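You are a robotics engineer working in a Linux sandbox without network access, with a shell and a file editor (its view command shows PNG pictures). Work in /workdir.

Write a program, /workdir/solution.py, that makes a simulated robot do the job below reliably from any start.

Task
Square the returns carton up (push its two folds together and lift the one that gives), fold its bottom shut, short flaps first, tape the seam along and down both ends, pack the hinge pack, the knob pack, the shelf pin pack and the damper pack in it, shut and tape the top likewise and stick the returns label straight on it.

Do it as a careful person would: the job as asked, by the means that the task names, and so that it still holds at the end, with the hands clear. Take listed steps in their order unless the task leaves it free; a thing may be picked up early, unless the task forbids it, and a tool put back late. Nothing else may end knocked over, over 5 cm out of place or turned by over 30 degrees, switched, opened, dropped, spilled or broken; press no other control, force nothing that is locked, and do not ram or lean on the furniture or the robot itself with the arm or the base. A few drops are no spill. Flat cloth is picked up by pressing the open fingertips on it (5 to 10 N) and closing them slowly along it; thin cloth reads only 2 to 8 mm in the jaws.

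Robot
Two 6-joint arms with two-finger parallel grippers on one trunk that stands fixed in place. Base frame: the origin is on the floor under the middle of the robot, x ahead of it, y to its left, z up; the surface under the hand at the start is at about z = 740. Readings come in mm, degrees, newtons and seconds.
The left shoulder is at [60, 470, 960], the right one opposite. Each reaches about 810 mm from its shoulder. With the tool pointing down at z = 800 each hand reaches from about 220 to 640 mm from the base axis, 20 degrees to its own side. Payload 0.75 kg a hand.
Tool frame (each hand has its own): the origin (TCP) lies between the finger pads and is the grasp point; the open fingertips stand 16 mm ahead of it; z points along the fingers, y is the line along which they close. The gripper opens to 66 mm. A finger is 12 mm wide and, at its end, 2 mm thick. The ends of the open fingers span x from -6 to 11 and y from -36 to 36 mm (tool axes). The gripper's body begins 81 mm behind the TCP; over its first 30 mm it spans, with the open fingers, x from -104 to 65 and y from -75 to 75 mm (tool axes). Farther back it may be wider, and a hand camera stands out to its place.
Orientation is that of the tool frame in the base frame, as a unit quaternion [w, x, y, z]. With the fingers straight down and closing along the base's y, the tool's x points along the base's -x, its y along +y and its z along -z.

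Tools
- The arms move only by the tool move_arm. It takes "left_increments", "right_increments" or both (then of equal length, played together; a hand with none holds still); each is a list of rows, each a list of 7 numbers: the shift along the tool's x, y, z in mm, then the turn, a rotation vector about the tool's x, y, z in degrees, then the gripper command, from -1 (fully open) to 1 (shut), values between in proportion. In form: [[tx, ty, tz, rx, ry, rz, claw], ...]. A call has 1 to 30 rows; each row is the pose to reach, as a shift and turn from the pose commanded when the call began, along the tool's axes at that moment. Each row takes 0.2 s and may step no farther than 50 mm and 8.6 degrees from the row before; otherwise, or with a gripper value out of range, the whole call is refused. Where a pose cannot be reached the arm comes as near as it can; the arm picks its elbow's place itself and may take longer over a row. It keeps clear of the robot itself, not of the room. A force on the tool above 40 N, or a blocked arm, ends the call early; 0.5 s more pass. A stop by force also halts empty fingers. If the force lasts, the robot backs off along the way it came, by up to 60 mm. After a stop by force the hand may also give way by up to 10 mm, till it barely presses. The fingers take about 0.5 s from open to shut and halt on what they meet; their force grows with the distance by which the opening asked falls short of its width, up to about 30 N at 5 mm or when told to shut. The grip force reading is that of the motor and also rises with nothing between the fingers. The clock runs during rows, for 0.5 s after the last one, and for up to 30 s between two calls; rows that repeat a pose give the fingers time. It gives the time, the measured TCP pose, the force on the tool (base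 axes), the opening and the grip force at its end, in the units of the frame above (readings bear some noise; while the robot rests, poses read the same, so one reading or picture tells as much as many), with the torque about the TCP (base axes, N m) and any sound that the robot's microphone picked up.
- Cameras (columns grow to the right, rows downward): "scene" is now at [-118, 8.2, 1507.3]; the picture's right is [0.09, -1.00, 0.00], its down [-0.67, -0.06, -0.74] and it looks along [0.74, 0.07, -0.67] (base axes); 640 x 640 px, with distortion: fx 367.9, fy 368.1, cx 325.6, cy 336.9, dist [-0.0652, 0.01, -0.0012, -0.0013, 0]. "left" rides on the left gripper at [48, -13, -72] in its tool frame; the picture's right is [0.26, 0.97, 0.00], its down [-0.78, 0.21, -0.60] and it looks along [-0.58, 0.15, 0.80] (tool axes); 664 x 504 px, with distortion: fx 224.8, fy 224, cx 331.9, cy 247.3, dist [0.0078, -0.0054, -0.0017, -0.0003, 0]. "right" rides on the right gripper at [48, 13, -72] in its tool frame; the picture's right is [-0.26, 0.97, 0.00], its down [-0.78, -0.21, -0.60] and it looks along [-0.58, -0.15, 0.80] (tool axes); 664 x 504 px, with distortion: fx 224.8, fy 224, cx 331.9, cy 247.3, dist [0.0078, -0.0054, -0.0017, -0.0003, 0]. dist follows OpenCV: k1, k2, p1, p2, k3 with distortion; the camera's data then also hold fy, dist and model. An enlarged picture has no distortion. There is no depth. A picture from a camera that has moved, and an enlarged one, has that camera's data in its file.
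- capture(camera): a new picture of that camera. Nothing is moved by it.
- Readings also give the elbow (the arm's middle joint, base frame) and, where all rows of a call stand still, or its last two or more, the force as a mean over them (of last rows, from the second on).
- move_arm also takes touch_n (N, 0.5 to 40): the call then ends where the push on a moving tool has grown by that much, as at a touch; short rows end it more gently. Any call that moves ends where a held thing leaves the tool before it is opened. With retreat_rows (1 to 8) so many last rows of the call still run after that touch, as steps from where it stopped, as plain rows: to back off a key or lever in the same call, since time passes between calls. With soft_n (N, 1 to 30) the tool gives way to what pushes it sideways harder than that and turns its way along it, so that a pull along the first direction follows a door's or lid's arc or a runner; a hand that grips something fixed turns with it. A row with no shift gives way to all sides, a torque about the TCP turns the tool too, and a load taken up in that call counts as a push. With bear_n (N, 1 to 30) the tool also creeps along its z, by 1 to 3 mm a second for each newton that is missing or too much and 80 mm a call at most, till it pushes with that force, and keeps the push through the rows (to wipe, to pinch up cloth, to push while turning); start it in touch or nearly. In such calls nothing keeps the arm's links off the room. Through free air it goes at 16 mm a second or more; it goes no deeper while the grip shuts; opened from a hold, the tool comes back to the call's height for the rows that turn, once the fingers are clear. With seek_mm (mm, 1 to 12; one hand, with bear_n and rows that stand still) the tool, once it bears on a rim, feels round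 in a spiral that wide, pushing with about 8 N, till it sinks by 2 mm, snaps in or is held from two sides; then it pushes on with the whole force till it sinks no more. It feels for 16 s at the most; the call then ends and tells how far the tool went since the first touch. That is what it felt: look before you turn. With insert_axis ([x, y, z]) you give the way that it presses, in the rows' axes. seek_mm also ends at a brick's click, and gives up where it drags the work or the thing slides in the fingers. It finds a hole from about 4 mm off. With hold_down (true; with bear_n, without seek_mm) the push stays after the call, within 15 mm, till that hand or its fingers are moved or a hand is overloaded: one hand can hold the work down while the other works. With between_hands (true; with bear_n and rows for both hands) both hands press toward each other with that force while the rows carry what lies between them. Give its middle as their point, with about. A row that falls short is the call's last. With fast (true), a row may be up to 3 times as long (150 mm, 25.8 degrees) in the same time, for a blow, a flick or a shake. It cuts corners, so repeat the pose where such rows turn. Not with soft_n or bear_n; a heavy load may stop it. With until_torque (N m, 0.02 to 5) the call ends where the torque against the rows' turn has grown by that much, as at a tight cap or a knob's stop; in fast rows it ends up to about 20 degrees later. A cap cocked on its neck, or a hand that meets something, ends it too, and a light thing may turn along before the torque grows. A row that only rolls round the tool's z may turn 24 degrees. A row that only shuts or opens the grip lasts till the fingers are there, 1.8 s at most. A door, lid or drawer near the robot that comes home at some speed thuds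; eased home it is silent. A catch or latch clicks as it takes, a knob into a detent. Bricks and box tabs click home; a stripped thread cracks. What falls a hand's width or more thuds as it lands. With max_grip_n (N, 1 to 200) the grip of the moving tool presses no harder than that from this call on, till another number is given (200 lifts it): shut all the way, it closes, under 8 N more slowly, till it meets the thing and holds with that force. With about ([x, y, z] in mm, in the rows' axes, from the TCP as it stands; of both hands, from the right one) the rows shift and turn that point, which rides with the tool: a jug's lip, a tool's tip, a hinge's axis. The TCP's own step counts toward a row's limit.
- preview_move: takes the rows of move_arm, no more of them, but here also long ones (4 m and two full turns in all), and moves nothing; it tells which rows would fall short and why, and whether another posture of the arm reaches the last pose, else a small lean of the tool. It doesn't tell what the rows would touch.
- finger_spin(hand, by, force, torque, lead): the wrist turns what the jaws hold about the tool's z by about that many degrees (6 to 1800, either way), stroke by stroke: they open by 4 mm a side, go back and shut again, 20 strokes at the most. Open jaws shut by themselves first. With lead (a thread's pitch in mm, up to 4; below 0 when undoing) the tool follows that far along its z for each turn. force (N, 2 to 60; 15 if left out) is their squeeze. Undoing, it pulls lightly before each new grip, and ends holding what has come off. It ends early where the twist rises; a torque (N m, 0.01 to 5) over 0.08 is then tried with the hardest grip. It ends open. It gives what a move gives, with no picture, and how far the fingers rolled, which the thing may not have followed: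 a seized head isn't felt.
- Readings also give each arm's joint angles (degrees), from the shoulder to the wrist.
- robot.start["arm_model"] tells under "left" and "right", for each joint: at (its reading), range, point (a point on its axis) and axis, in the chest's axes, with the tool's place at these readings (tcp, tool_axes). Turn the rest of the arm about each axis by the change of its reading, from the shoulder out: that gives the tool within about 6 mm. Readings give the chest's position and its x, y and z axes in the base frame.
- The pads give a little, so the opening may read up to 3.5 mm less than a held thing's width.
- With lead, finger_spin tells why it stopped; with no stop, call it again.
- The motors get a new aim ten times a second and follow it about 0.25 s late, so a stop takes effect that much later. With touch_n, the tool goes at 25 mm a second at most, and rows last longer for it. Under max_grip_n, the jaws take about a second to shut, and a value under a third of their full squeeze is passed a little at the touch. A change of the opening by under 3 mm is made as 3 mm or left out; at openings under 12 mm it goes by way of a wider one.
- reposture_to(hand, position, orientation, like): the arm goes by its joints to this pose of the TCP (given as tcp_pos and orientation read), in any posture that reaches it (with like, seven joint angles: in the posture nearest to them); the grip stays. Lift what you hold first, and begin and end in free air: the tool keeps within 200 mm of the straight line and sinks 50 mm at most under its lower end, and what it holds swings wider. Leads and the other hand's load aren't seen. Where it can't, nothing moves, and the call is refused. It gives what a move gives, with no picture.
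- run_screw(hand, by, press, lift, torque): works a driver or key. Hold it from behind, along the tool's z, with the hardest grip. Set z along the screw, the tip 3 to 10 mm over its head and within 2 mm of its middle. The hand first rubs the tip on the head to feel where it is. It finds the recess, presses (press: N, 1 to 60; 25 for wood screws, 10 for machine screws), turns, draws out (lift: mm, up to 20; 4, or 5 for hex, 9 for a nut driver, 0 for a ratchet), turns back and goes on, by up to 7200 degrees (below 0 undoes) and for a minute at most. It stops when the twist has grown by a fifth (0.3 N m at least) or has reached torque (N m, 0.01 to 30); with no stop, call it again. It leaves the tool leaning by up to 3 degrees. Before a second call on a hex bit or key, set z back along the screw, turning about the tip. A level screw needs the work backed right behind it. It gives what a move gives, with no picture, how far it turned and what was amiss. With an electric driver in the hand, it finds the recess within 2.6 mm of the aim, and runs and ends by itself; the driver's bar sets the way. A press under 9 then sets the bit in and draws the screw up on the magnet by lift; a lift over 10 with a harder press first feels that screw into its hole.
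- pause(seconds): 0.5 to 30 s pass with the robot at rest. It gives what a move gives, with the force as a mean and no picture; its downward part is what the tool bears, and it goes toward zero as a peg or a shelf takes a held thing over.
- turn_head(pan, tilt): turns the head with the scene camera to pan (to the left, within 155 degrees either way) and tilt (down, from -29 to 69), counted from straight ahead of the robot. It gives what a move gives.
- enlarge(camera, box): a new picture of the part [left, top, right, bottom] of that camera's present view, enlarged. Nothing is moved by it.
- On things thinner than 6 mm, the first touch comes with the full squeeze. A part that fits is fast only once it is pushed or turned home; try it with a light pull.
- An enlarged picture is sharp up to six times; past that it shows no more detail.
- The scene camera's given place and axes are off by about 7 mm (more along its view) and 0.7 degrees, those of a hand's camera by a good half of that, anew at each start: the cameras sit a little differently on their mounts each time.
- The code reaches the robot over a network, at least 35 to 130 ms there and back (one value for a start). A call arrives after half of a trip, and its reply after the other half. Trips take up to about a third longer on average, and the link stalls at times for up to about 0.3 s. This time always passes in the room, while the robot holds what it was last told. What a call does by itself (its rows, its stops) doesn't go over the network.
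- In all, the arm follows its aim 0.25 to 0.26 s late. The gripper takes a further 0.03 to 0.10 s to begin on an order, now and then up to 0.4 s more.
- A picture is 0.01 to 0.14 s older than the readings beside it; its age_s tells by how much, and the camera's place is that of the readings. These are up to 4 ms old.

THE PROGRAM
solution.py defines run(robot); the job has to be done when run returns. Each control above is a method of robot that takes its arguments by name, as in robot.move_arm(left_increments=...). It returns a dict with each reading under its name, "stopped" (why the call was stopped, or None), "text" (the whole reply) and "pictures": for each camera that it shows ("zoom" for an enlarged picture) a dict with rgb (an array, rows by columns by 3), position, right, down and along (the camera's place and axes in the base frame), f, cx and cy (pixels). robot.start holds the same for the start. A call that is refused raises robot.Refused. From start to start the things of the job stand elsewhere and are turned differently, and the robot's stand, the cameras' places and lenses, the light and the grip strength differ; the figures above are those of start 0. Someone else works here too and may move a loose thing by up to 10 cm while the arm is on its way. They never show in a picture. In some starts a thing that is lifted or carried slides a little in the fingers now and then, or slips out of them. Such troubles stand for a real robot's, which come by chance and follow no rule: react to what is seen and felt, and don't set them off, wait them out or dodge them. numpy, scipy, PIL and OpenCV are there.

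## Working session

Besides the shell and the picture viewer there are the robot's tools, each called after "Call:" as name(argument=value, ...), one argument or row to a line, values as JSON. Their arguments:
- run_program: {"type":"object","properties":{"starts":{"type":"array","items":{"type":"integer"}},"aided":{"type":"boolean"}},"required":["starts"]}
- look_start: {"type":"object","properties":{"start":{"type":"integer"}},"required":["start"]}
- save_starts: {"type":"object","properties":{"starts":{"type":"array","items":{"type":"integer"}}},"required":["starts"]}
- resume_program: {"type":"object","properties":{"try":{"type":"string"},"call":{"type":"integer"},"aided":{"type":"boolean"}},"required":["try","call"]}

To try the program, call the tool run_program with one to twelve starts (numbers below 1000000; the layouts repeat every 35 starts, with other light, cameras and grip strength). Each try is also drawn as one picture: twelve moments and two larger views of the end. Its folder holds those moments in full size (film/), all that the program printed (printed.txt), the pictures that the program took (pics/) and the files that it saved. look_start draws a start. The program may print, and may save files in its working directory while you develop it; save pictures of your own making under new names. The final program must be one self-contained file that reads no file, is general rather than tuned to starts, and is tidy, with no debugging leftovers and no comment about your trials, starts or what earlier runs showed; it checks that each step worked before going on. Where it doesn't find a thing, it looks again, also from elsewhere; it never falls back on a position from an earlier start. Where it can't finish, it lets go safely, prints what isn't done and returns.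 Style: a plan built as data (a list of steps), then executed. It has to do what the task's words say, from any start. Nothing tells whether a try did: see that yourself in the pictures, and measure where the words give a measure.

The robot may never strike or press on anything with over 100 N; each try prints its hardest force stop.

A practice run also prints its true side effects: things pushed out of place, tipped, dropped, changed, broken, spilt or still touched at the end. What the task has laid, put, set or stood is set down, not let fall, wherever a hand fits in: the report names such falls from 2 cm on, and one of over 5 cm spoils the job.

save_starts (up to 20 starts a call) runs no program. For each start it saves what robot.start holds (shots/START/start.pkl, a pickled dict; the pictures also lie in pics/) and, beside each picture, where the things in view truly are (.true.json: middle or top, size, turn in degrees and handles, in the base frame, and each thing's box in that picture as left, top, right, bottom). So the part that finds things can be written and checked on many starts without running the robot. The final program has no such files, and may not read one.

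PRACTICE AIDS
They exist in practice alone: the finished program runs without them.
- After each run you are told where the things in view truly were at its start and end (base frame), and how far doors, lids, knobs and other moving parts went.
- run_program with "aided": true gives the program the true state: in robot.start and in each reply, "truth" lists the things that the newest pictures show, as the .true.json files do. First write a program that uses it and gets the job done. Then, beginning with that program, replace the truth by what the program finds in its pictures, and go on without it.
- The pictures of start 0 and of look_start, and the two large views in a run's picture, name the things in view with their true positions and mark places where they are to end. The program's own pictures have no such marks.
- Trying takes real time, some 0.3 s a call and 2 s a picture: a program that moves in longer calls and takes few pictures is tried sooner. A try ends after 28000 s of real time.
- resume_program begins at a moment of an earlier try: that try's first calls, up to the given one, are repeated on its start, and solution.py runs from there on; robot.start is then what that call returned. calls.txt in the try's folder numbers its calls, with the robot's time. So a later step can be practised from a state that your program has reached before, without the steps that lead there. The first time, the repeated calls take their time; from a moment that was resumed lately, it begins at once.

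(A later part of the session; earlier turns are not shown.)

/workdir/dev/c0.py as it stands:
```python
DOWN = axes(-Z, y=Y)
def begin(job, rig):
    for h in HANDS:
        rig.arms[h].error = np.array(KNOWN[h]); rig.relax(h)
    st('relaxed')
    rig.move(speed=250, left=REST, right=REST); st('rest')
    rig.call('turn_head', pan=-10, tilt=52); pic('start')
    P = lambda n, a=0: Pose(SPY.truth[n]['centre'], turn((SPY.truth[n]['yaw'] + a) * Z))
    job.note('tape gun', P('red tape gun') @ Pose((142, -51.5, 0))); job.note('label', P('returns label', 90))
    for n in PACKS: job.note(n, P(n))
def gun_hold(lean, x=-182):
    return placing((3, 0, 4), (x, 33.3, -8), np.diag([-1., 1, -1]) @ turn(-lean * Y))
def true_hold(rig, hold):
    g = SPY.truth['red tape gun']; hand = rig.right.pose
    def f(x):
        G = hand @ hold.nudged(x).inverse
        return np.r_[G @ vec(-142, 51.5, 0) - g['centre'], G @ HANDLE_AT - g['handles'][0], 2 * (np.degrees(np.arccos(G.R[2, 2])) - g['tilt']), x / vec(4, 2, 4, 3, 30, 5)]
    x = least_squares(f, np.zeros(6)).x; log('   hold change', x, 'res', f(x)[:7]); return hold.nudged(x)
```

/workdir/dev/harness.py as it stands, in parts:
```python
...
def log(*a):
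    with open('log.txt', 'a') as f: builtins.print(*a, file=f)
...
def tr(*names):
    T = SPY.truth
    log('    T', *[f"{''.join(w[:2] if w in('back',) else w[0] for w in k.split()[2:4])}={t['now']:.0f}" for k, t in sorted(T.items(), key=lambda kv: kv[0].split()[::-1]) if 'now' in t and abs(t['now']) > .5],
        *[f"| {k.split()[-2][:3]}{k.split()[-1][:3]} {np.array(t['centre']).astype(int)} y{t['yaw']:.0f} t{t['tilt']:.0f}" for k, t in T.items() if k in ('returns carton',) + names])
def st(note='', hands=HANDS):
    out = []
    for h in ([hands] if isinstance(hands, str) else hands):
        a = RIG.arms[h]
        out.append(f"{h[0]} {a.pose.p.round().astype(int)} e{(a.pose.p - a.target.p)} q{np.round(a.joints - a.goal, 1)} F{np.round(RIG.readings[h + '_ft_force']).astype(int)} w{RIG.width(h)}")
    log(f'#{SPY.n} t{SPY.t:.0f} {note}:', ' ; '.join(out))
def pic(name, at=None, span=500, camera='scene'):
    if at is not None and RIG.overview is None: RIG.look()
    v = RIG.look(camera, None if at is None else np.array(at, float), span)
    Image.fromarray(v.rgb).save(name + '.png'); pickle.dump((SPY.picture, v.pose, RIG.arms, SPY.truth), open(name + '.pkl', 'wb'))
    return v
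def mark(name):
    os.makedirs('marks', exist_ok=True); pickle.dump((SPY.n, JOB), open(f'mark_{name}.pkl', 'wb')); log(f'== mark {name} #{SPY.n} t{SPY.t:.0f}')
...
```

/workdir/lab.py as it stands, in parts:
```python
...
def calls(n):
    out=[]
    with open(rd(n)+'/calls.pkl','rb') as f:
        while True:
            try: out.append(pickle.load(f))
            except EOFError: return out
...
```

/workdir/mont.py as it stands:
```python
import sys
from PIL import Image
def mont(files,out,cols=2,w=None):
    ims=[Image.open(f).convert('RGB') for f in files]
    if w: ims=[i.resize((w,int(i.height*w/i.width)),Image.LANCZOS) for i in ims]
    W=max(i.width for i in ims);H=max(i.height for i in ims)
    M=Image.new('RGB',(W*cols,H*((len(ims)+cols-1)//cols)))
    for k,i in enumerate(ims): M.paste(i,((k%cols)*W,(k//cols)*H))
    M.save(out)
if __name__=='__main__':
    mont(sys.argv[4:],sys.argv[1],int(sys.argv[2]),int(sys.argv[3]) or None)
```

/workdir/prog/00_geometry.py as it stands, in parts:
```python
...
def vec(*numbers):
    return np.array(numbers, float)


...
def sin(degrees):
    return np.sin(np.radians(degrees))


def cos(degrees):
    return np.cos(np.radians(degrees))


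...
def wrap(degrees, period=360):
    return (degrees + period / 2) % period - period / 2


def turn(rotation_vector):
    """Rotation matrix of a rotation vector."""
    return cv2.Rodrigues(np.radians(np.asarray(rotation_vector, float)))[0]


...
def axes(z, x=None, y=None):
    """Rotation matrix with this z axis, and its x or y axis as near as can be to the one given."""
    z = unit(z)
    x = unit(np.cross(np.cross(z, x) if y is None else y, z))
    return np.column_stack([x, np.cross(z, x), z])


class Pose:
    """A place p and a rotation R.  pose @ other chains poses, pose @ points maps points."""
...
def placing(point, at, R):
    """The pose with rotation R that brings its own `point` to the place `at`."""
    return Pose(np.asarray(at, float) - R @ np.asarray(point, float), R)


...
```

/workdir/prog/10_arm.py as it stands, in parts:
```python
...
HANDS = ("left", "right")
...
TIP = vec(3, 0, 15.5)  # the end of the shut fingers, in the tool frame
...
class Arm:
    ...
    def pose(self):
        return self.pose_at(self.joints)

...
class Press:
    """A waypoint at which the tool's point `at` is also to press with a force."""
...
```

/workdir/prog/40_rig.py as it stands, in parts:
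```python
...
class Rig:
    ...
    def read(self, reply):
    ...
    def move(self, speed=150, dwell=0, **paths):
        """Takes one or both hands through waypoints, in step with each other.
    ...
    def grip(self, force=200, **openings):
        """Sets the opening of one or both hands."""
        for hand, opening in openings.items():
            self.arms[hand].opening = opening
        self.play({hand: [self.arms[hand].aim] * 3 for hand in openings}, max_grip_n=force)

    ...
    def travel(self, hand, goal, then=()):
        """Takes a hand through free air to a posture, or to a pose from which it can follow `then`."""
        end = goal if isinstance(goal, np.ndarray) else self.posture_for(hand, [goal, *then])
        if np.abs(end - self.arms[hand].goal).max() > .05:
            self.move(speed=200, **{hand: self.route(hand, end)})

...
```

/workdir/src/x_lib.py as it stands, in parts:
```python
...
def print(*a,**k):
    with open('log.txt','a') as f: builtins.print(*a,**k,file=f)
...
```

```bash
cd /workdir && cat dev/s1.py dev/s2.py dev/s3.py; cat last.sh build.py dry.py lab.py; cat dev/g1.py dev/g2.py dev/g3.py
```

```text
def experiment(job, rig):
    begin(job, rig)
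    c = SPY.truth['returns carton']; e = turn(c['yaw'] * Z) @ X; f = np.cross(Z, e)
    o = vec(*c['centre'][:2], TABLE) - 120 * e
    RR = axes(-Z, x=e); RL = lambda lean: axes(e * sin(lean) - Z * cos(lean), x=-e)
    def fork(a): return placing(TIP, o + e * (240 + 8 + 170 * cos(a)) + Z * (170 * sin(a) - 4), RR)
    def push(a): return min(16, 300 * (240 + 170 * cos(a)) / (240 * 170 * sin(a)))
    now = lambda: 180 - SPY.truth['returns carton back wall']['now']
    rig.grip(right=50, left=40)
    stop = placing(TIP, o - 5 * e + 1.2 * Z, RL(23))
    rig.travel('left', stop - 12 * e + 40 * Z); rig.travel('right', fork(2) + 18 * e + 40 * Z)
    rig.move(speed=80, left=[stop - 12 * e, stop], right=[fork(2) + 18 * e, fork(2)]); mid = o + 120 * e + 80 * Z
    for A, speed, dwell in (([2], 50, 2), ([4, 7, 12], 15, 0), ([18, 22, 26, 30, 35, 42, 50, 62], 50, 0)):
      rig.move(speed=speed, dwell=dwell, left=[Press(stop, .8 * push(a) * e) for a in A], right=[Press(fork(a), -push(a) * e) for a in A]); st(A[-1]); tr()
    if now() < 40: return
    wall = lambda a: placing(TIP, o + 55 * Z + e * (51.4 * cos(a) / sin(a) - 6), RL(60))
    rig.move(speed=80, left=stop - 10 * e + 5 * Z, right=fork(62)); st('rest'); tr(); pic('b0', mid, 500)
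    rig.move(left=[wall(90), wall(62)]); st('wall'); tr()
    mark('wall')
    for k, top in enumerate((90, 100, 106, 112)):
        A = np.linspace(now(), top, 5)
        rig.move(speed=70, left=[Press(wall(a), 1.4 * push(a) * e) for a in A], right=[Press(fork(a), -1.4 * push(a) * e) for a in A]); st(A[-1]); tr(); pic(f'b{k+1}', mid, 500)
        A = np.linspace(top, top - 22, 4)
        rig.move(speed=70, left=[wall(a) - 6 * e for a in A], right=[fork(a) + 3 * e for a in A]); st('back'); tr()
        if now() > 88: break
    rig.call('pause', seconds=15); tr(); pic('b8', mid, 500)
    mark('square')
def experiment(job, rig):
    begin(job, rig)
    now = lambda: 180 - SPY.truth['returns carton back wall']['now']
    rig.grip(right=40, left=30)
    for lean, h, rl, rh in ((28, 1, 0, 2), (28, 2, 0, 2), (28, 3, 0, 2), (28, 4, 0, 2), (28, 5, 0, 2), (23, 1, 0, 2), (34, 2, 0, 2), (19, 1, 0, 2), (28, 1.5, 19, 3), (28, 1.5, 28, 7), (28, 1.5, 28, 9), (28, 3, 28, 8), (10, 1, 28, 8)):
        c = SPY.truth['returns carton']; e = turn(c['yaw'] * Z) @ X; f = np.cross(Z, e)
        o = vec(*c['centre'][:2], TABLE) - 120 * e
        def fork(a): return placing(TIP, o + e * (240 + 7 + 170 * cos(a)) + Z * (170 * sin(a) - 6 + rh), axes(-Z * cos(rl) - e * sin(rl), x=e))
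        stop = placing(TIP, o - 5 * e + h * Z, axes(e * sin(lean) - Z * cos(lean), x=-e))
        rig.move(left=stop - 8 * e + 20 * Z, right=fork(2) + 8 * e + 20 * Z)
        rig.move(speed=60, left=stop - 8 * e, right=fork(2) + 8 * e); out = []
        for a, F in ((2, 8), (5, 8), (5, 12), (5, 16), (8, 16)):
            rig.move(speed=40, dwell=1, left=Press(stop, .9 * F * e), right=Press(fork(a), -F * e)); out.append(now())
            if a == 2: z = [(arm.pose @ vec(-1.4, s * arm.opening / 2, 15.2))[2] - TABLE for arm in (rig.left, rig.right) for s in (-1, 1)]
            if now() > 3.5: break
        log('>', lean, h, rl, rh, np.array(z), np.array(out), SPY.truth['returns carton']['centre'], np.array(rig.readings['left_ft_force']))
        rig.move(speed=40, left=[Press(stop, .9 * F * e), stop - 6 * e], right=[Press(fork(2), -F * e), fork(2) + 6 * e])
def experiment(job, rig):
    pic('s')
    now = lambda: 180 - SPY.truth['returns carton back wall']['now']
    def push(a): return min(16, max(2.5, 250 * (240 + 170 * cos(a)) / (240 * 170 * sin(a))))
    a0 = now()
    for k, (top, wait) in enumerate(((115, 0), (115, 2), (128, 0), (128, 2))):
        c = SPY.truth['returns carton']; e = turn(c['yaw'] * Z) @ X
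        o = vec(*c['centre'][:2], TABLE) - 120 * e; mid = o + 140 * e + 100 * Z
        RR = axes(-Z, x=e); RL = lambda lean: axes(e * sin(lean) - Z * cos(lean), x=-e)
        tilt = lambda a: max(a - 65, 0) * .7
        def fork(a): b = a - tilt(a); return placing(TIP, o + e * (240 * cos(tilt(a)) + 7 + 170 * cos(b)) + Z * (170 * sin(b) - 3), RR)
        stop = lambda a: placing(TIP, o - 4 * e + (1.2 + 240 * sin(tilt(a))) * Z, RL(23 + tilt(a) * .8))
        rig.travel('left', stop(a0) - 10 * e + 40 * Z); rig.travel('right', fork(a0) + 18 * e + 40 * Z)
        rig.move(speed=80, left=[stop(a0) - 10 * e, stop(a0)], right=[fork(a0) + 18 * e, fork(a0)])
        for A, speed, dwell in (([a0], 50, 2), (np.linspace(max(a0, 12), top, 14)[1:], 60, 0)):
            rig.move(speed=speed, dwell=dwell, left=[Press(stop(a), .8 * push(a) * e) for a in A], right=[Press(fork(a), -push(a) * e) for a in A])
        st(top); tr(); pic(f'b{k}', mid, 550)
        for _ in range(wait): rig.call('pause', seconds=30); tr()
        A = np.linspace(top, 65, 8)[1:]
        rig.move(speed=60, dwell=1, left=[stop(a) for a in A], right=[fork(a) for a in A]); tr()
        rig.move(speed=40, right=[fork(60) + 10 * e, fork(40) + 20 * e]); rig.move(left=rig.left.target - 15 * e); tr(); a0 = now(); pic(f'c{k}', mid, 550); mark(f'k{k}')
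        if a0 > 66: break
d=$(ls -d /workdir/runs/* | sort -V | tail -1); [ -n "$R" ] && d=$(ls -d /workdir/runs/$R); cd $d; c=$1; w=$2; shift; shift; rm -f ../../my/m.png
F=$(for f in "$@" fail; do ls -v $f.png 2>/dev/null; done); [ -n "$F" ] && python3 ../../mont.py ../../my/m.png $c $w $F; grep -v '^ *[~^]*$' log.txt | cut -c1-${W:-230} | tail -${N:-40}; date +%T
"""build.py            -> final solution
   build.py EXP [RUN[:start] MARK] -> development solution"""
import sys,glob,base64,zlib,pickletools
src='\n\n'.join(open(f).read() for f in sorted(glob.glob('/workdir/prog/*.py')))
if len(sys.argv)>1:
    state=None
    if len(sys.argv)>2:
        r=sys.argv[2].split(':'); d=glob.glob(f'/workdir/runs/{int(r[0]):03d}_start'+(r[1] if len(r)>1 else '*'))[0]
        raw=open(f'{d}/mark_{sys.argv[3]}.pkl','rb').read(); state=base64.b64encode(zlib.compress(raw))
        print('try',d.split('/')[-1],'call',next(a for o,a,_ in pickletools.genops(raw) if o.name.startswith('BININT')))
    src+=open('/workdir/dev/harness.py').read()+f'\nSTATE={state!r}\n'+''.join(open(f'/workdir/dev/{e}.py').read() for e in sys.argv[1].split('+'))
compile(src,'solution.py','exec')
open('/workdir/solution.py','w').write(src)
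"""kinematic dry run of solution.py; usage: dry.py [start]"""
import os,sys,json,glob,pickle,shutil
shutil.rmtree('/tmp/dry',ignore_errors=True); os.makedirs('/tmp/dry'); os.chdir('/tmp/dry')
exec(compile(open('/workdir/solution.py').read(),'/workdir/solution.py','exec'))
N=int(sys.argv[1]) if len(sys.argv)>1 else 0
class Fake:
    class Refused(Exception): pass
    def __init__(s):
        s.s0=pickle.load(open(f'/workdir/shots/{N}/start.pkl','rb')); s.A={h:Arm(h) for h in HANDS}; s.t=0
        s.q={h:np.delete(s.s0[h+'_joint angles'],2) for h in HANDS}; s.w={h:66 for h in HANDS}
        s.T=list(pickle.load(open('/workdir/runs/010_start0/start.pkl','rb'))[3].values())
        if STATE:
            J=pickle.loads(zlib.decompress(base64.b64decode(STATE)))[1]; s.q={h:J.rig.arms[h].aim for h in HANDS}; s.T=J.rig.readings.get('truth',s.T)
        s.start=s.reply()
    def reply(s,**k):
        r=dict(t=s.t,stopped=None,text='',truth=s.T,**k)
        for h in HANDS:
            q=s.q[h]+s.A[h].lag(s.q[h],np.zeros(6)); P=s.A[h].nominal(q)
            r.update({h+'_tcp_pos':P.p,h+'_orientation':np.roll(Rotation.from_matrix(P.R).as_quat(),1),h+'_joint angles':np.insert(q,2,0),h+'_gripper_width':round(s.w[h]),h+'_ft_force':[0,0,0],h+'_ft_torque':[0,0,0],h+'_grip_force':0})
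        return r
    def go(s,h,P,near):
        Q=s.A[h].nominal_postures(P); assert Q,('out of reach',h,P.p)
        q=min(Q,key=lambda q:abs(q-near).sum())
        if abs(q[4])<6 and abs(s.q[h][4])>=6: log(f'    !! #{SPY.n} {h} wrist singular',q.round())
        s.q[h]=q
    def reposture_to(s,hand,position,orientation,like):
        s.go(hand,Pose(position,Rotation.from_quat(np.roll(orientation,-1)).as_matrix()),np.delete(like,2)); s.t+=1; return s.reply()
    def move_arm(s,**k):
        for h in HANDS:
            P=s.A[h].nominal(s.q[h]); last=P; rows=k.get(h+'_increments',[]); assert len(rows)<=30
            for row in rows:
                n=P.nudged(row[:6]); assert norm(n.p-last.p)<50 and norm(turn_of(last.R.T@n.R))<8.6,'row too long'; last=n
                s.go(h,n,s.q[h]); s.w[h]=(1-row[6])*33
            if rows: T=.2*len(rows)+.7
        s.t+=T; return s.reply()
    def capture(s,camera): return s.reply(pictures={camera:s.s0['pictures'][camera]})
    def enlarge(s,camera,box): return s.reply(pictures={'zoom':s.s0['pictures'][camera]})
    def pause(s,**k): return s.reply()
    turn_head=pause
run(Fake())
L=open('log.txt').read()
print(L if os.environ.get('V') else '\n'.join(l for l in L.split('Traceback')[0].split('\n') if '!!' in l or l.startswith('>'))+L[len(L.split('Traceback')[0]):][-700:])
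import glob as _g
for _f in sorted(_g.glob('/workdir/prog/*.py'))+['/workdir/dev/harness.py']: exec(compile(open(_f).read(),_f,'exec'))
log=print
def rd(n): return _g.glob(f'/workdir/runs/{n:03d}_*')[0] if isinstance(n,int) else f'/workdir/runs/{n[0]:03d}_start{n[1]}'
def ld(n,name): return pickle.load(open(f'{rd(n)}/{name}.pkl','rb'))
def calls(n):
    out=[]
    with open(rd(n)+'/calls.pkl','rb') as f:
        while True:
            try: out.append(pickle.load(f))
            except EOFError: return out
def ldview(n,name):
    p,pose,arms,T=ld(n,name); v=View(p); v.pose=pose; return v,arms,T
def sheet(ims,cols,w=None,out='/workdir/my/m.png'):
    if w: ims=[cv2.resize(i,(w,int(i.shape[0]*w/i.shape[1])),interpolation=cv2.INTER_AREA) for i in ims]
    W=max(i.shape[1] for i in ims);H=max(i.shape[0] for i in ims)
    M=np.zeros((H*((len(ims)+cols-1)//cols),W*cols,3),np.uint8)
    for k,i in enumerate(ims): M[(k//cols)*H:(k//cols)*H+i.shape[0],(k%cols)*W:(k%cols)*W+i.shape[1]]=i
    Image.fromarray(M).save(out)
def sketch(im,view,shape,col=(0,255,0)):
    for solid in shape:
        cv2.polylines(im,[cv2.convexHull(np.round(np.clip(view.pixels(solid),-5000,5000)*8).astype(np.int32))],True,col,1,cv2.LINE_AA,3)
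    return im
def experiment(job, rig):
    begin(job, rig)
    gun = job.places['tape gun']; hold = Pose((-182, 33.3, -7), np.diag([-1., 1, -1]))
    p = gun @ hold
    rig.grip(right=44); rig.travel('right', p + 80 * Z, [p]); rig.move(speed=80, dwell=1, right=p); st('at gun', 'right')
    mark('atgun')
    pic('a0', gun @ ROLL_AT, 400); pic('h0', camera='right')
    rig.grip(right=0); st('gripped', 'right')
    rig.move(speed=60, dwell=3, right=p + 100 * Z); st('lifted', 'right'); pic('a1', gun @ ROLL_AT + 100 * Z, 400); tr('red tape gun'); pic('h1', camera='right')
    mark('lifted')
    up = Pose((470, -230, 800), axes((-cos(50), -sin(50), 0), x=-Z))
    rig.move(right=p + 250 * Z); rig.move(right=up @ hold); st('upright', 'right'); pic('a2', up @ ROLL_AT, 450); tr('red tape gun'); pic('h2', camera='right')
    log(rig.right.pose @ hold.inverse @ vec(-142, 51.5, 0), SPY.truth['red tape gun'])
    mark('upright')
def experiment(job, rig):
    begin(job, rig); log(SPY.truth['red tape gun'])
    gun = job.places['tape gun']; hold = gun_hold(28); log(hold.R, gun @ HANDLE_AT)
    p = gun @ hold
    rig.grip(right=44, left=0); rig.travel('right', p + 80 * Z, [p]); rig.move(speed=80, dwell=1, right=p); st('at gun', 'right')
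    rig.grip(right=0); st('gripped', 'right'); true_hold(rig, hold)
    rig.right.load = (4, hold.inverse @ vec(-120, 50, 0))
    rig.move(speed=80, dwell=3, right=p + 200 * Z); st('lifted', 'right'); true_hold(rig, hold)
    rig.grip(force=15, right=0); rig.call('pause', seconds=2); st('weak', 'right'); true_hold(rig, hold); rig.grip(right=0)
    pic('a1', gun @ ROLL_AT + 200 * Z, 400); hold = true_hold(rig, hold)
    n = vec(-cos(50), -sin(50), 0); u = np.cross(n, Z); log('travel', u)
    def at(s, h, th): return Pose(vec(520, -290, 753 + 12 + h) + s * u, axes(n, x=-(cos(th) * u + sin(th) * Z))) @ hold
    rig.move(right=at(0, 60, 70)); st('upright', 'right'); pic('a2', (480, -230, 850), 450); hold = true_hold(rig, hold)
    L = placing(TIP, (520, 10, 750), axes((.5, -.5, -1), x=-X)); rig.travel('left', L + 100 * Z); rig.move(left=Press(L, -12 * Z)); st('left', 'left')
    job.hold = hold; mark('upright')
    for k, (s, h, th) in enumerate([(0, 3, 70), (0, -3, 70), (40, -3, 70), (100, -3, 70), (100, 30, 70), (150, 30, 70), (170, -3, 70), (200, -3, 70)]):
        rig.move(speed=50, dwell=2, right=at(s, h, th)); st(f'{s} {h} {th}', 'right'); pic(f'b{k}', (470, -230, 780), 330); true_hold(rig, hold)
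    mark('laid'); log(list(SPY.truth))
def experiment(job, rig):
    hold = job.hold; pic('s')
    n = -X; u = np.cross(n, Z)
    def at(s, h, th): return Pose(vec(450, -320, 753 + 12 + h) + s * u, axes(n, x=-(cos(th) * u + sin(th) * Z))) @ hold
    rig.travel('right', at(0, 60, 70), [at(0, 0, 70), at(200, 0, 70)]); log(rig.right.goal)
    for k, (s, h, th) in enumerate([(0, 3, 70), (0, -6, 70), (40, -6, 70), (100, -6, 70), (100, 30, 70), (130, 30, 70), (150, -10, 70), (200, -10, 70), (200, 60, 70)]):
        rig.move(speed=50, dwell=2, right=at(s, h, th)); st(f'{s} {h} {th}', 'right'); pic(f'b{k}', (450, -220, 780), 330); true_hold(rig, hold)
        mark(f'k{k}')
    log(list(SPY.truth))
```

```bash
cd /workdir && ./last.sh 4 400 'b[0-3]'
```

```text
    T baw=88 lw=92 rw=92 | retcar [451 -74 742] y-91 t0
    T baw=97 lw=83 rw=83 | retcar [452 -59 742] y-90 t0
#39 t88 clamp: l [448  63 853] e[ 1.3  0.2 -1.5] q[-0.1  0.2 -0.3 -0.1 -0.2  0.6] F[-3 14  4] w66.0 ; r [ 447 -216  854] e[ 0.  -0.4 -0.3] q[-0.1  0.1  0.1  0.2  0.1  0.1] F[  0 -10   1] w66.0
    T baw=90 lw=90 rw=90 | retcar [453 -77 742] y-91 t0
== mark clamp #39 t88
#40 t90 half: l [440  66 929] e[-1.1 -1.6 -3.3] q[ 0.2  0.4 -0.2 -0.3 -0.2 -0.1] F[ 5  7 -6] w66.0 ; r [ 443 -213  933] e[ 2.2 -1.9  0.7] q[-0.3 -0.1  0.   0.2 -0.2 -0. ] F[  6 -10  -4] w66.0
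    T baw=92 lw=88 rw=88 | retcar [375 -73 841] y-89 t39
#43 t94 down: l [421  71 882] e[-3.6 -1.9 -2.5] q[ 0.3  0.3  0.  -0.1  0.2 -0.1] F[-6 15  4] w66.0 ; r [ 425 -208  884] e[ 0.4 -2.5 -1.3] q[-0.3  0.1  0.3  0.1 -0.  -0.3] F[ -4 -13   2] w66.0
    T baw=92 lw=88 rw=88 | retcar [312 -68 878] y-89 t90
== mark held #44 t94
    T baw=100 lw=80 rw=80 | retcar [313 -55 876] y-86 t90
== mark free #46 t98
01:52:41
```

View /workdir/my/m.png

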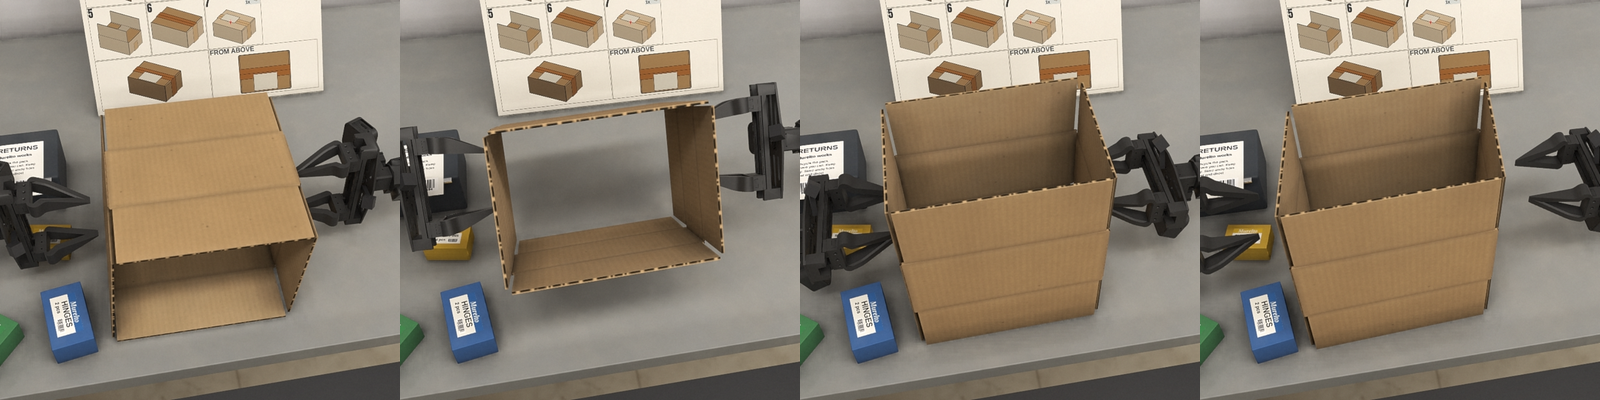

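View /workdir/start0/pics/000_scene.png

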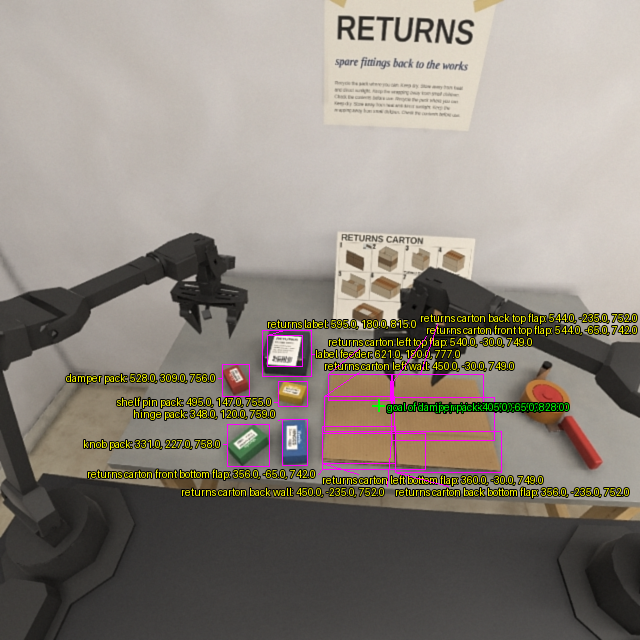

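```bash
cd /workdir && cat >> dev/c0.py <<'EOF'
def standing():
    T = SPY.truth; P = [np.array(T[k]['centre']) for k in ('returns carton', 'returns carton back wall')]
    return Pose((P[0] + P[1]) / 2, turn((wrap(T['returns carton']['yaw'] + 90, 180) - 90) * Z))
EOF
cat > dev/f2.py <<'EOF'
def experiment(job, rig):
    pic('s'); C = standing(); log(C.p, C.yaw); log({k: v for k, v in SPY.truth['returns carton right bottom flap'].items()})
    def short(s, a, r=55): 
        lean = np.interp(a, (0, 90, 130), (50, 22, 15))
        return C @ placing(TIP, (s * (120 - r * sin(a) + 6 * cos(a)), 0, 46.9 + r * cos(a) + 5 * sin(a)), axes(-s * X * sin(lean) - Z * cos(lean), x=s * X))
    rig.grip(left=20, right=20)
    rig.obstacles['carton'] = [(C, (260, 185, 280))]
    rig.travel('left', short(-1, -30)); rig.travel('right', short(1, -30)); st('ready'); mark('ready')
    a0 = 0
    for k, top in enumerate((45, 90, 110, 130)):
        A = np.linspace(a0, top, 6)
        rig.move(speed=70, dwell=2, left=[short(-1, a) for a in A], right=[short(1, a) for a in A]); st(top); tr(); pic(f'b{k}', C.p + 50 * Z, 450)
        a0 = top - 70; A = np.linspace(top, a0, 5)
        rig.move(speed=70, dwell=2, left=[short(-1, a) for a in A], right=[short(1, a) for a in A]); tr(); pic(f'c{k}', C.p + 50 * Z, 450); mark(f'k{k}')
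EOF
python3 build.py c0+f2 22 free && python3 dry.py
```

```text
try 022_start0 call 46
    !! #61 arms -4 apart
    !! #65 arms -5 apart
```

```bash
cd /workdir && sed -i 's/(50, 22, 15)/(50, 32, 26)/' dev/f2.py && python3 build.py c0+f2 22 free && python3 dry.py
```

```text
try 022_start0 call 46
```

Call:
resume_program(
  try="022_start0",
  call=46,
  aided=true,
)

```text
start 0: the program ran to its end; ended at 142 s after 22 calls; force stops 0; side effects: none; picture: runs/023_start0/film.png
truly, at the start (base frame, mm): returns carton middle [450.0, -65.0, 742.0], turned -90.0 degrees; hinge pack middle [348.0, 120.0, 759.0], turned -171.0 degrees; returns carton inside top [405.0, -65.0, 828.0], turned -90.0 degrees; knob pack middle [331.0, 227.0, 758.0], turned 142.0 degrees; shelf pin pack middle [495.0, 147.0, 755.0], turned -100.0 degrees; damper pack middle [528.0, 309.0, 756.0], turned 36.0 degrees; returns label middle [595.0, 180.0, 815.0], turned -90.0 degrees; returns carton front bottom flap middle [356.0, -65.0, 742.0], turned to 0.0 degrees (shut 90.0, open 0.0); returns carton left bottom flap middle [360.0, -30.0, 749.0], turned to 0.0 degrees (shut 90.0, open 0.0); returns carton back bottom flap middle [356.0, -235.0, 752.0], turned to 0.0 degrees (shut 90.0, open 0.0); label feeder middle [621.0, 180.0, 777.0], turned -90.0 degrees; returns carton left wall middle [450.0, -30.0, 749.0], turned to 2.0 degrees (shut 90.0, open 0.0); returns carton back wall middle [450.0, -235.0, 752.0], turned to 178.0 degrees (shut 90.0, open 0.0); returns carton left top flap middle [540.0, -30.0, 749.0], turned to 0.0 degrees (shut 90.0, open 0.0); returns carton front top flap middle [544.0, -65.0, 742.0], turned to 0.0 degrees (shut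 90.0, open 0.0); returns carton back top flap middle [544.0, -235.0, 752.0], turned to 0.0 degrees (shut 90.0, open 0.0)
truly, at the end (base frame, mm): returns carton middle [377.0, -120.0, 876.0], turned -5.0 degrees; hinge pack middle [348.0, 120.0, 759.0], turned -171.0 degrees; knob pack middle [331.0, 227.0, 758.0], turned 142.0 degrees; shelf pin pack middle [495.0, 147.0, 755.0], turned -100.0 degrees; damper pack middle [528.0, 309.0, 756.0], turned 36.0 degrees; returns label middle [595.0, 180.0, 815.0], turned -90.0 degrees; returns carton front bottom flap middle [377.0, -120.0, 970.0], turned to 0.0 degrees (shut 90.0, open 0.0); returns carton left bottom flap middle [323.0, -52.0, 966.0], turned to 1.4 degrees (shut 90.0, open 0.0); returns carton back bottom flap middle [509.0, -8.0, 970.0], turned to -1.1 degrees (shut 90.0, open 0.0); returns carton left wall middle [322.0, -52.0, 876.0], turned to 45.0 degrees (shut 90.0, open 0.0); returns carton back wall middle [509.0, -8.0, 876.0], turned to 135.0 degrees (shut 90.0, open 0.0); returns carton right bottom flap middle [563.0, -77.0, 966.0], turned to 1.3 degrees (shut 90.0, open 0.0); returns carton front top flap middle [377.0, -121.0, 783.0], turned to -0.4 degrees (shut 90.0, open 0.0); returns carton right wall middle [564.0, -77.0, 876.0], turned to 45.0 degrees (shut 90.0, open 0.0); returns carton left top flap middle [322.0, -52.0, 787.0], turned to -0.0 degrees (shut 90.0, open 0.0); returns carton back top flap middle [509.0, -9.0, 783.0], turned to 0.4 degrees (shut 90.0, open 0.0)
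truly, parts that move: returns carton front bottom flap turns from 90 (shut) to 0 (open) degrees: 0 at the start, -0.8 to 0.4 on the way, 0 at the end; returns carton left bottom flap turns from 90 (shut) to 0 (open) degrees: 0 at the start, 0 to 1.9 on the way, 1.4 at the end; returns carton back bottom flap turns from 90 (shut) to 0 (open) degrees: 0 at the start, -1.4 to 0.2 on the way, -1.1 at the end; returns carton left wall turns from 90 (shut) to 0 (open) degrees: 2 at the start, 2 to 93.3 on the way, 45 at the end; returns carton back wall turns from 90 (shut) to 0 (open) degrees: 178 at the start, 86.7 to 178 on the way, 135 at the end; returns carton left top flap turns from 90 (shut) to 0 (open) degrees: 0 at the start, 0 to 0 on the way, -0 at the end; returns carton front top flap turns from 90 (shut) to 0 (open) degrees: 0 at the start, -7.4 to 0 on the way, -0.4 at the end; returns carton back top flap turns from 90 (shut) to 0 (open) degrees: 0 at the start, -0.2 to 3 on the way, 0.4 at the end
```

```bash
cd /workdir && ./last.sh 4 350 'b[0-3]' 'c[0-3]'
```

```text
[399.5 -64.5 876. ] -86.0
{'name': 'returns carton right bottom flap', 'centre': [406.0, -186.0, 966.0], 'handles': [[379.0, -183.0, 1001.0]], 'moves': 'turns', 'axis': [-0.99, 0.11, 0.0], 'pivot': [406.0, -186.0, 923.0], 'now': -0.0, 'shut_open': [90.0, 0
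#52 t118 ready: l [386  97 980] e[-2.3 -0.7 -0.7] q[ 0.3 -0.2  0.3 -0.2 -0.3  0.5] F[-4  3  0] w20.4 ; r [ 411 -226  980] e[-0.3  1.  -0.7] q[ 0.2  0.   0.1  0.1 -0.2 -0. ] F[-3 -1  0] w19.7
== mark ready #52 t118
#53 t121 45: l [395  30 978] e[ 1.8  1.4 -1.2] q[-0.2  0.   0.1 -0.2 -0.2  0.1] F[-4  4 -1] w20.4 ; r [ 407 -160  978] e[ 1.1 -2.4 -1.4] q[-0.4  0.   0.3  0.2 -0.1 -0.4] F[-5 -3  0] w19.7
    T lb=2 rb=2 baw=139 lw=41 rw=41 | retcar [319 -62 876] y-44 t90
    T lb=2 rb=2 baw=131 lw=49 rw=49 | retcar [321 -72 876] y-47 t90
== mark k0 #56 t124
#57 t127 90: l [397   8 943] e[2.4 2.3 0.3] q[-0.3  0.  -0.2 -0.3  0.4 -0.2] F[-6  6 -2] w20.4 ; r [ 407 -137  943] e[ 2.5 -2.1  0.7] q[-0.4 -0.1  0.1  0.1 -0.3 -0.2] F[-3 -4  2] w20.1
    T fb=-1 lb=2 rb=2 baw=150 lw=30 rw=30 | retcar [319 -64 876] y-32 t90
    T fb=-1 lb=1 rb=1 baw=131 lw=49 rw=49 | retcar [318 -75 876] y-33 t90
== mark k1 #60 t130
#61 t133 110: l [399   5 941] e[ 4.9 -1.9 17.1] q[-0.4 -1.2 -0.7  0.8 -0.1  0.2] F[-3  7 14] w20.4 ; r [ 407 -132  938] e[ 2.8  3.5 14.2] q[-0.2 -1.1 -0.7  1.   0.3  0.1] F[-7 -6 14] w19.4
    T bab=-1 lb=2 rb=1 ft=-3 baw=147 lw=33 rw=33 | retcar [332 -85 876] y-21 t90
    T bab=-1 lb=1 rb=1 ft=-1 baw=133 lw=47 rw=47 | retcar [ 348 -119  876] y-19 t90
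== mark k2 #64 t136
#65 t139 130: l [392  14 907] e[-1.6  0.1  0.1] q[ 0.1 -0.2  0.2  0.1  0.   0.1] F[0 0 1] w20.4 ; r [ 406 -128  937] e[ 0.8 14.4 30.7] q[ 0.7 -2.5 -1.2  2.4 -0.1 -1.3] F[-6 -2 28] w19.0
    T bab=-1 lb=2 rb=1 bat=3 ft=-7 baw=139 lw=41 | retcar [ 376 -112  876] y-5 t90
    T bab=-1 lb=1 rb=1 baw=135 lw=45 rw=45 | retcar [ 377 -120  876] y-5 t90
== mark k3 #68 t142
01:56:01
```

View /workdir/my/m.png

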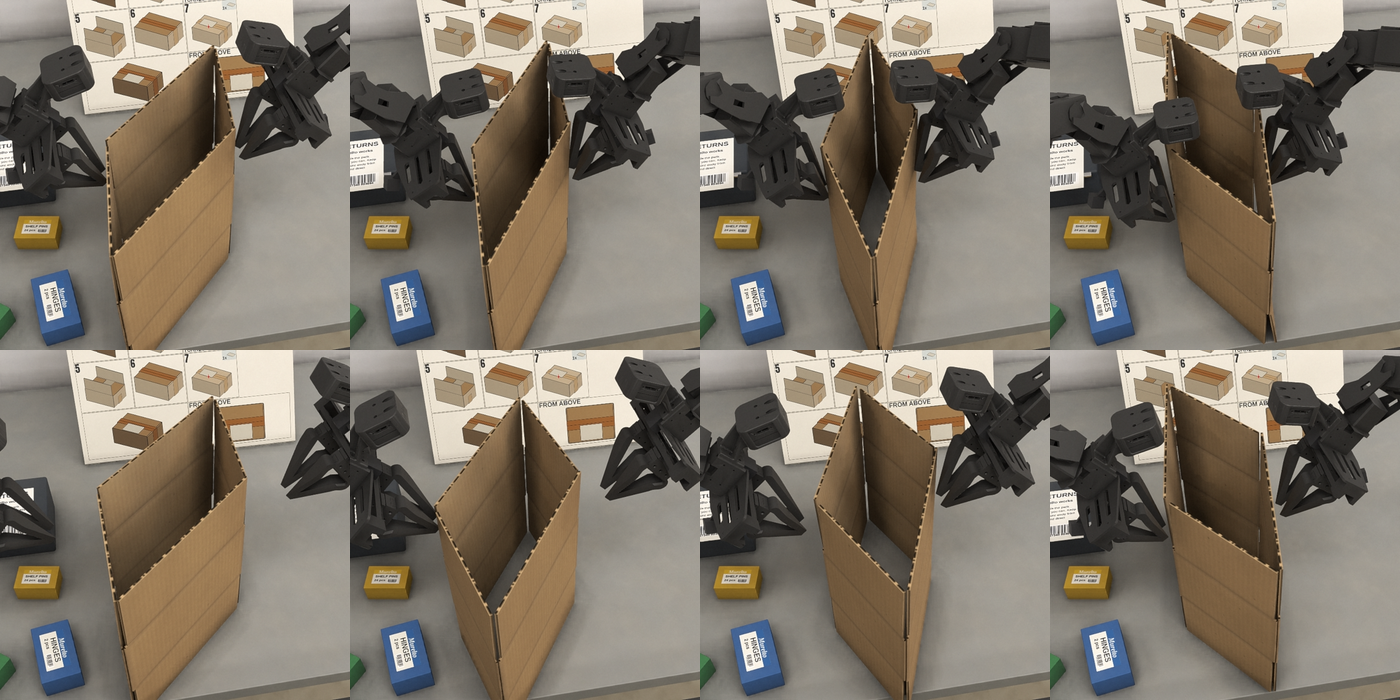

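```bash
cd /workdir && python3 -c "
exec(open('lab.py').read())
for n,name,k,r in calls(23)[:8]:
    T={t['name']:t for t in r.get('truth',[])}
    print(n,name,r['t'],T['returns carton back wall']['now'],T['returns carton']['yaw'],T['returns carton']['centre'])
for k in ('right bottom flap','back bottom flap','right wall'): print(T['returns carton '+k])
"
```

```text
Traceback (most recent call last):
  File "<string>", line 5, in <module>
    print(n,name,r['t'],T['returns carton back wall']['now'],T['returns carton']['yaw'],T['returns carton']['centre'])
                 ~^^^^^
KeyError: 't'
```

```bash
cd /workdir && python3 -c "
exec(open('lab.py').read())
for n,name,k,r in calls(23)[:8]:
    T={t['name']:t for t in r.get('truth',[])}
    print(n,name,r.get('t'),T['returns carton back wall']['now'],T['returns carton']['yaw'],T['returns carton']['centre'])
for k in ('right bottom flap',): print(T['returns carton '+k])
"
```

```text
47 capture None 100.0 -86.0 [313.0, -55.0, 876.0]
48 move_arm 99.8 100.0 -86.0 [313.0, -55.0, 876.0]
49 move_arm 104.7 100.0 -86.0 [313.0, -55.0, 876.0]
50 move_arm 109.5 100.0 -86.0 [313.0, -55.0, 876.0]
51 move_arm 113.9 100.0 -86.0 [313.0, -55.0, 876.0]
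52 move_arm 118.4 100.0 -86.0 [313.0, -55.0, 876.0]
53 move_arm 121.0 139.0 -44.0 [319.0, -62.0, 876.0]
54 enlarge None 139.0 -44.0 [319.0, -62.0, 876.0]
{'name': 'returns carton right bottom flap', 'centre': [492.0, -149.0, 966.0], 'handles': [[464.0, -146.0, 1001.0]], 'moves': 'turns', 'axis': [-1.0, 0.05, 0.0], 'pivot': [491.0, -150.0, 923.0], 'now': 2.0, 'shut_open': [90.0, 0.0]}
```

```bash
cd /workdir && cat > dev/f2.py <<'EOF'
def experiment(job, rig):
    pic('s'); C = standing()
    def short(s, a, r=72): 
        lean = np.interp(a, (0, 90, 130), (80, 36, 30))
        return C @ placing(TIP, (s * (120 - r * sin(a) + 5 * cos(a)), 0, 46.9 + r * cos(a) + 5 * sin(a)), axes(-s * X * sin(lean) - Z * cos(lean), x=s * X))
    rig.grip(left=66, right=66)
    for a in (-10, 0, 4, 8, 12, 16, 24, 32):
        rig.move(speed=50, dwell=2, left=short(-1, a), right=short(1, a)); st(a); tr()
    a0 = 32
    if SPY.truth['returns carton right bottom flap']['now'] < 10: return pic('b0', C.p + 50 * Z, 450)
    for k, top in enumerate((45, 90, 110, 130)):
        A = np.linspace(a0, top, 6); R = lambda a: np.interp(a, (45, 90), (72, 55))
        rig.move(speed=70, dwell=2, left=[short(-1, a, R(a)) for a in A], right=[short(1, a, R(a)) for a in A]); st(top); tr(); pic(f'b{k}', C.p + 50 * Z, 450)
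        a0 = top - 70; A = np.linspace(top, a0, 5)
        rig.move(speed=70, dwell=2, left=[short(-1, a) for a in A], right=[short(1, a) for a in A]); tr(); pic(f'c{k}', C.p + 50 * Z, 450); mark(f'k{k}')
EOF
python3 build.py c0+f2 23 ready && python3 dry.py
```

```text
try 023_start0 call 52
```

Call:
resume_program(
  try="023_start0",
  call=52,
  aided=true,
)

```text
start 0: the program ran to its end; ended at 134 s after 11 calls; force stops 0; side effects: returns carton left bottom is still touched; returns carton right bottom is still touched; picture: runs/024_start0/film.png
truly, at the start (base frame, mm): returns carton middle [450.0, -65.0, 742.0], turned -90.0 degrees; hinge pack middle [348.0, 120.0, 759.0], turned -171.0 degrees; returns carton inside top [405.0, -65.0, 828.0], turned -90.0 degrees; knob pack middle [331.0, 227.0, 758.0], turned 142.0 degrees; shelf pin pack middle [495.0, 147.0, 755.0], turned -100.0 degrees; damper pack middle [528.0, 309.0, 756.0], turned 36.0 degrees; returns label middle [595.0, 180.0, 815.0], turned -90.0 degrees; returns carton front bottom flap middle [356.0, -65.0, 742.0], turned to 0.0 degrees (shut 90.0, open 0.0); returns carton left bottom flap middle [360.0, -30.0, 749.0], turned to 0.0 degrees (shut 90.0, open 0.0); returns carton back bottom flap middle [356.0, -235.0, 752.0], turned to 0.0 degrees (shut 90.0, open 0.0); label feeder middle [621.0, 180.0, 777.0], turned -90.0 degrees; returns carton left wall middle [450.0, -30.0, 749.0], turned to 2.0 degrees (shut 90.0, open 0.0); returns carton back wall middle [450.0, -235.0, 752.0], turned to 178.0 degrees (shut 90.0, open 0.0); returns carton left top flap middle [540.0, -30.0, 749.0], turned to 0.0 degrees (shut 90.0, open 0.0); returns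 carton front top flap middle [544.0, -65.0, 742.0], turned to 0.0 degrees (shut 90.0, open 0.0); returns carton back top flap middle [544.0, -235.0, 752.0], turned to 0.0 degrees (shut 90.0, open 0.0)
truly, at the end (base frame, mm): returns carton middle [299.0, -91.0, 876.0], turned -36.0 degrees; hinge pack middle [348.0, 120.0, 759.0], turned -171.0 degrees; returns carton inside top [350.0, -21.0, 921.0], turned -36.0 degrees; knob pack middle [331.0, 227.0, 758.0], turned 142.0 degrees; shelf pin pack middle [495.0, 147.0, 755.0], turned -100.0 degrees; damper pack middle [528.0, 309.0, 756.0], turned 36.0 degrees; returns label middle [595.0, 180.0, 815.0], turned -90.0 degrees; returns carton right bottom flap middle [480.0, -139.0, 966.0], turned to 3.5 degrees (shut 90.0, open 0.0); returns carton back bottom flap middle [467.0, -47.0, 970.0], turned to -0.9 degrees (shut 90.0, open 0.0); returns carton left bottom flap middle [286.0, 0.0, 966.0], turned to 3.8 degrees (shut 90.0, open 0.0); returns carton front bottom flap middle [298.0, -92.0, 970.0], turned to -0.9 degrees (shut 90.0, open 0.0); returns carton right wall middle [480.0, -142.0, 876.0], turned to 49.5 degrees (shut 90.0, open 0.0); returns carton back wall middle [466.0, -48.0, 876.0], turned to 130.5 degrees (shut 90.0, open 0.0); returns carton left wall middle [285.0, 3.0, 876.0], turned to 49.5 degrees (shut 90.0, open 0.0); returns carton right top flap middle [480.0, -142.0, 787.0], turned to -0.0 degrees (shut 90.0, open 0.0); returns carton left top flap middle [285.0, 3.0, 787.0], turned to -0.0 degrees (shut 90.0, open 0.0)
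truly, parts that move: returns carton front bottom flap turns from 90 (shut) to 0 (open) degrees: 0 at the start, -0.9 to 0.4 on the way, -0.9 at the end; returns carton left bottom flap turns from 90 (shut) to 0 (open) degrees: 0 at the start, 0 to 7.3 on the way, 3.8 at the end; returns carton back bottom flap turns from 90 (shut) to 0 (open) degrees: 0 at the start, -0.9 to 0.2 on the way, -0.9 at the end; returns carton left wall turns from 90 (shut) to 0 (open) degrees: 2 at the start, 2 to 88.7 on the way, 49.5 at the end; returns carton back wall turns from 90 (shut) to 0 (open) degrees: 178 at the start, 91.3 to 178 on the way, 130.5 at the end; returns carton left top flap turns from 90 (shut) to 0 (open) degrees: 0 at the start, 0 to 0 on the way, -0 at the end; returns carton front top flap turns from 90 (shut) to 0 (open) degrees: 0 at the start, 0 to 0 on the way, 0 at the end; returns carton back top flap turns from 90 (shut) to 0 (open) degrees: 0 at the start, 0 to 0.2 on the way, 0.2 at the end
```

```bash
cd /workdir && ./last.sh 4 350 'b[0-3]' 'c[0-3]'
```

```text
#55 t123 -10: l [391  88 998] e[ 1.6  0.2 -0.9] q[-0.1  0.2 -0.1  0.1 -0.  -0. ] F[0 0 3] w66.0 ; r [ 410 -217  998] e[-0.2 -0.3 -0.9] q[-0.  -0.1  0.2 -0.  -0.3 -0. ] F[1 0 2] w66.0
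    T baw=100 lw=80 rw=80 | retcar [313 -55 876] y-86 t90
#56 t125 0: l [390  77 999] e[ 0.   1.9 -1.3] q[-0.2 -0.1  0.3 -0.2 -0.1  0. ] F[-4  4  1] w66.0 ; r [ 411 -207 1001] e[ 2.  -3.5  0.2] q[-0.6 -0.  -0.2 -0.4  0.2  0.3] F[-5 -2  0] w66.0
    T lb=2 rb=2 baw=100 lw=80 rw=80 | retcar [314 -58 876] y-86 t90
#57 t126 4: l [ 391   71 1000] e[ 1.1  1.6 -1.2] q[-0.3  0.1 -0.1 -0.5  0.1  0.3] F[ 0  0 -4] w66.0 ; r [ 411 -203 1000] e[ 2.3 -4.3 -0.9] q[-0.7  0.1  0.1 -0.1  0.1  0.1] F[ 2 -2 -4] w66.0
    T lb=5 rb=5 baw=98 lw=82 rw=82 | retcar [314 -60 876] y-86 t90
#58 t128 8: l [ 392   67 1001] e[ 1.6  2.7 -1. ] q[-0.4  0.   0.3  0.4  0.3 -0.7] F[ 0  2 -4] w66.0 ; r [ 412 -198 1001] e[ 3.1 -5.1 -0.3] q[-0.8 -0.1  0.1 -0.2  0.   0.4] F[ 0 -2 -4] w66.0
    T lb=6 rb=7 baw=95 lw=85 rw=85 | retcar [315 -66 876] y-86 t90
#59 t129 12: l [ 394   63 1002] e[3.2 3.5 0.8] q[-0.7 -0.  -0.1 -0.6  0.4 -0. ] F[-1  4 -4] w66.0 ; r [ 413 -194 1002] e[ 4.4 -5.8  0.2] q[-1.   0.  -0.  -0.1  0.2  0.2] F[ 1 -2 -4] w66.0
    T lb=7 rb=9 baw=91 lw=89 rw=89 | retcar [316 -71 878] y-86 t90
#60 t131 16: l [ 392   55 1003] e[0.5 0.7 2. ] q[-0.2 -0.1 -0.1  0.   0.3 -0.2] F[ 0  1 -3] w66.0 ; r [ 410 -187 1002] e[ 1.9 -3.8  1.1] q[-0.6 -0.2 -0.1 -0.4  0.2  0.4] F[ 2 -1 -2] w66.0
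    T fb=-1 lb=5 rb=5 baw=115 lw=65 rw=65 | retcar [312 -72 876] y-61 t90
#61 t133 24: l [392  46 999] e[-0.   2.2 -0.3] q[-0.3 -0.1  0.3 -0.1  0.3 -0.3] F[-4  5  0] w66.0 ; r [ 408 -175  999] e[ 1.1 -1.9  0.1] q[-0.3 -0.1  0.1  0.1  0.   0. ] F[ 2  1 -4] w66.0
    T bab=-1 fb=-1 lb=4 rb=4 baw=126 lw=54 rw=54 | retcar [312 -74 876] y-49 t90
#62 t134 32: l [392  36 996] e[-0.5  1.6 -0.4] q[-0.1 -0.3  0.4  0.  -0.1 -0. ] F[-5  5  0] w66.0 ; r [ 408 -166  997] e[ 1.4 -2.7  0.5] q[-0.4 -0.2  0.1 -0.2  0.1  0.2] F[ 1  0 -3] w66.0
    T bab=-1 fb=-1 lb=4 rb=4 baw=130 lw=50 rw=50 | retcar [299 -91 876] y-36 t90
01:58:09
```

View /workdir/my/m.png

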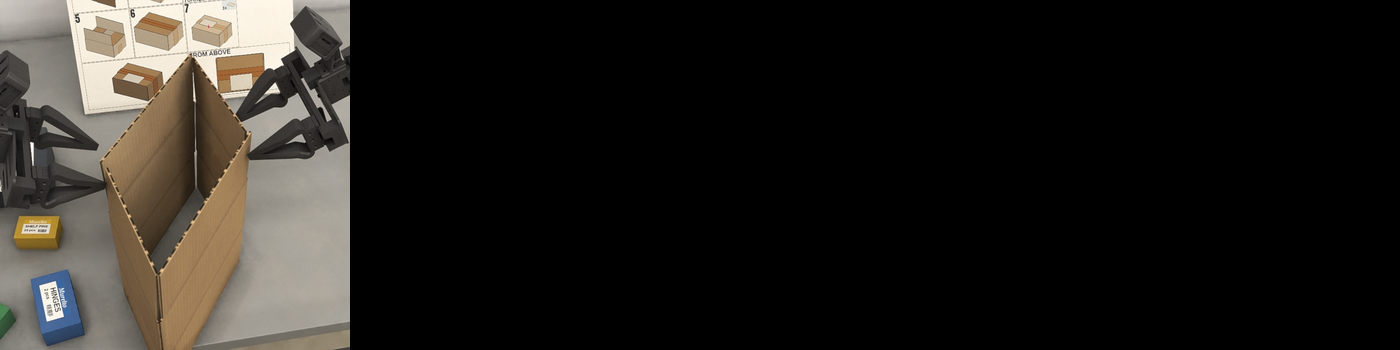

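```bash
cd /workdir && cat > dev/f3.py <<'EOF'
def experiment(job, rig):
    pic('s'); C = standing(); e = C.R[:, 0]
    def hand(s, y, z, gap=0): return C @ placing(TIP, (s * (123.6 + gap), y, z), axes(-s * X, x=-Z))
    def go(F, y, z, gap=0):
        rig.move(speed=40, dwell=2, left=Press(hand(-1, 26 - y, z, gap), F * e), right=Press(hand(1, 26 + y, z, gap), -F * e))
        T = SPY.truth; log(F, y, z, 'corner', 180 - T['returns carton back wall']['now'], 'yaw', T['returns carton']['yaw'], 'slip', *[T[f'returns carton {h} wall']['centre'] - rig.arms[h].pose @ TIP for h in HANDS], T['returns carton right bottom flap']['now'], T['returns carton']['centre'][2])
    log(C.inverse @ (rig.right.pose @ TIP), C.R.T @ rig.right.pose.R)
    R = {-1: rig.left.target, 1: rig.right.target}
    def hand(s, y, z, gap=0): return R[s] + C.R @ vec(s * gap, y - 26, z - 10)
    for F, y in ((9, 0), (4, 0), (4, -15), (4, -30), (4, 0), (4, 10), (4, 20), (4, 30), (4, 40), (4, 50), (4, 60)): go(F, y, 20)
EOF
python3 build.py c0+f3 22 held && python3 dry.py
```

```text
try 022_start0 call 44
```

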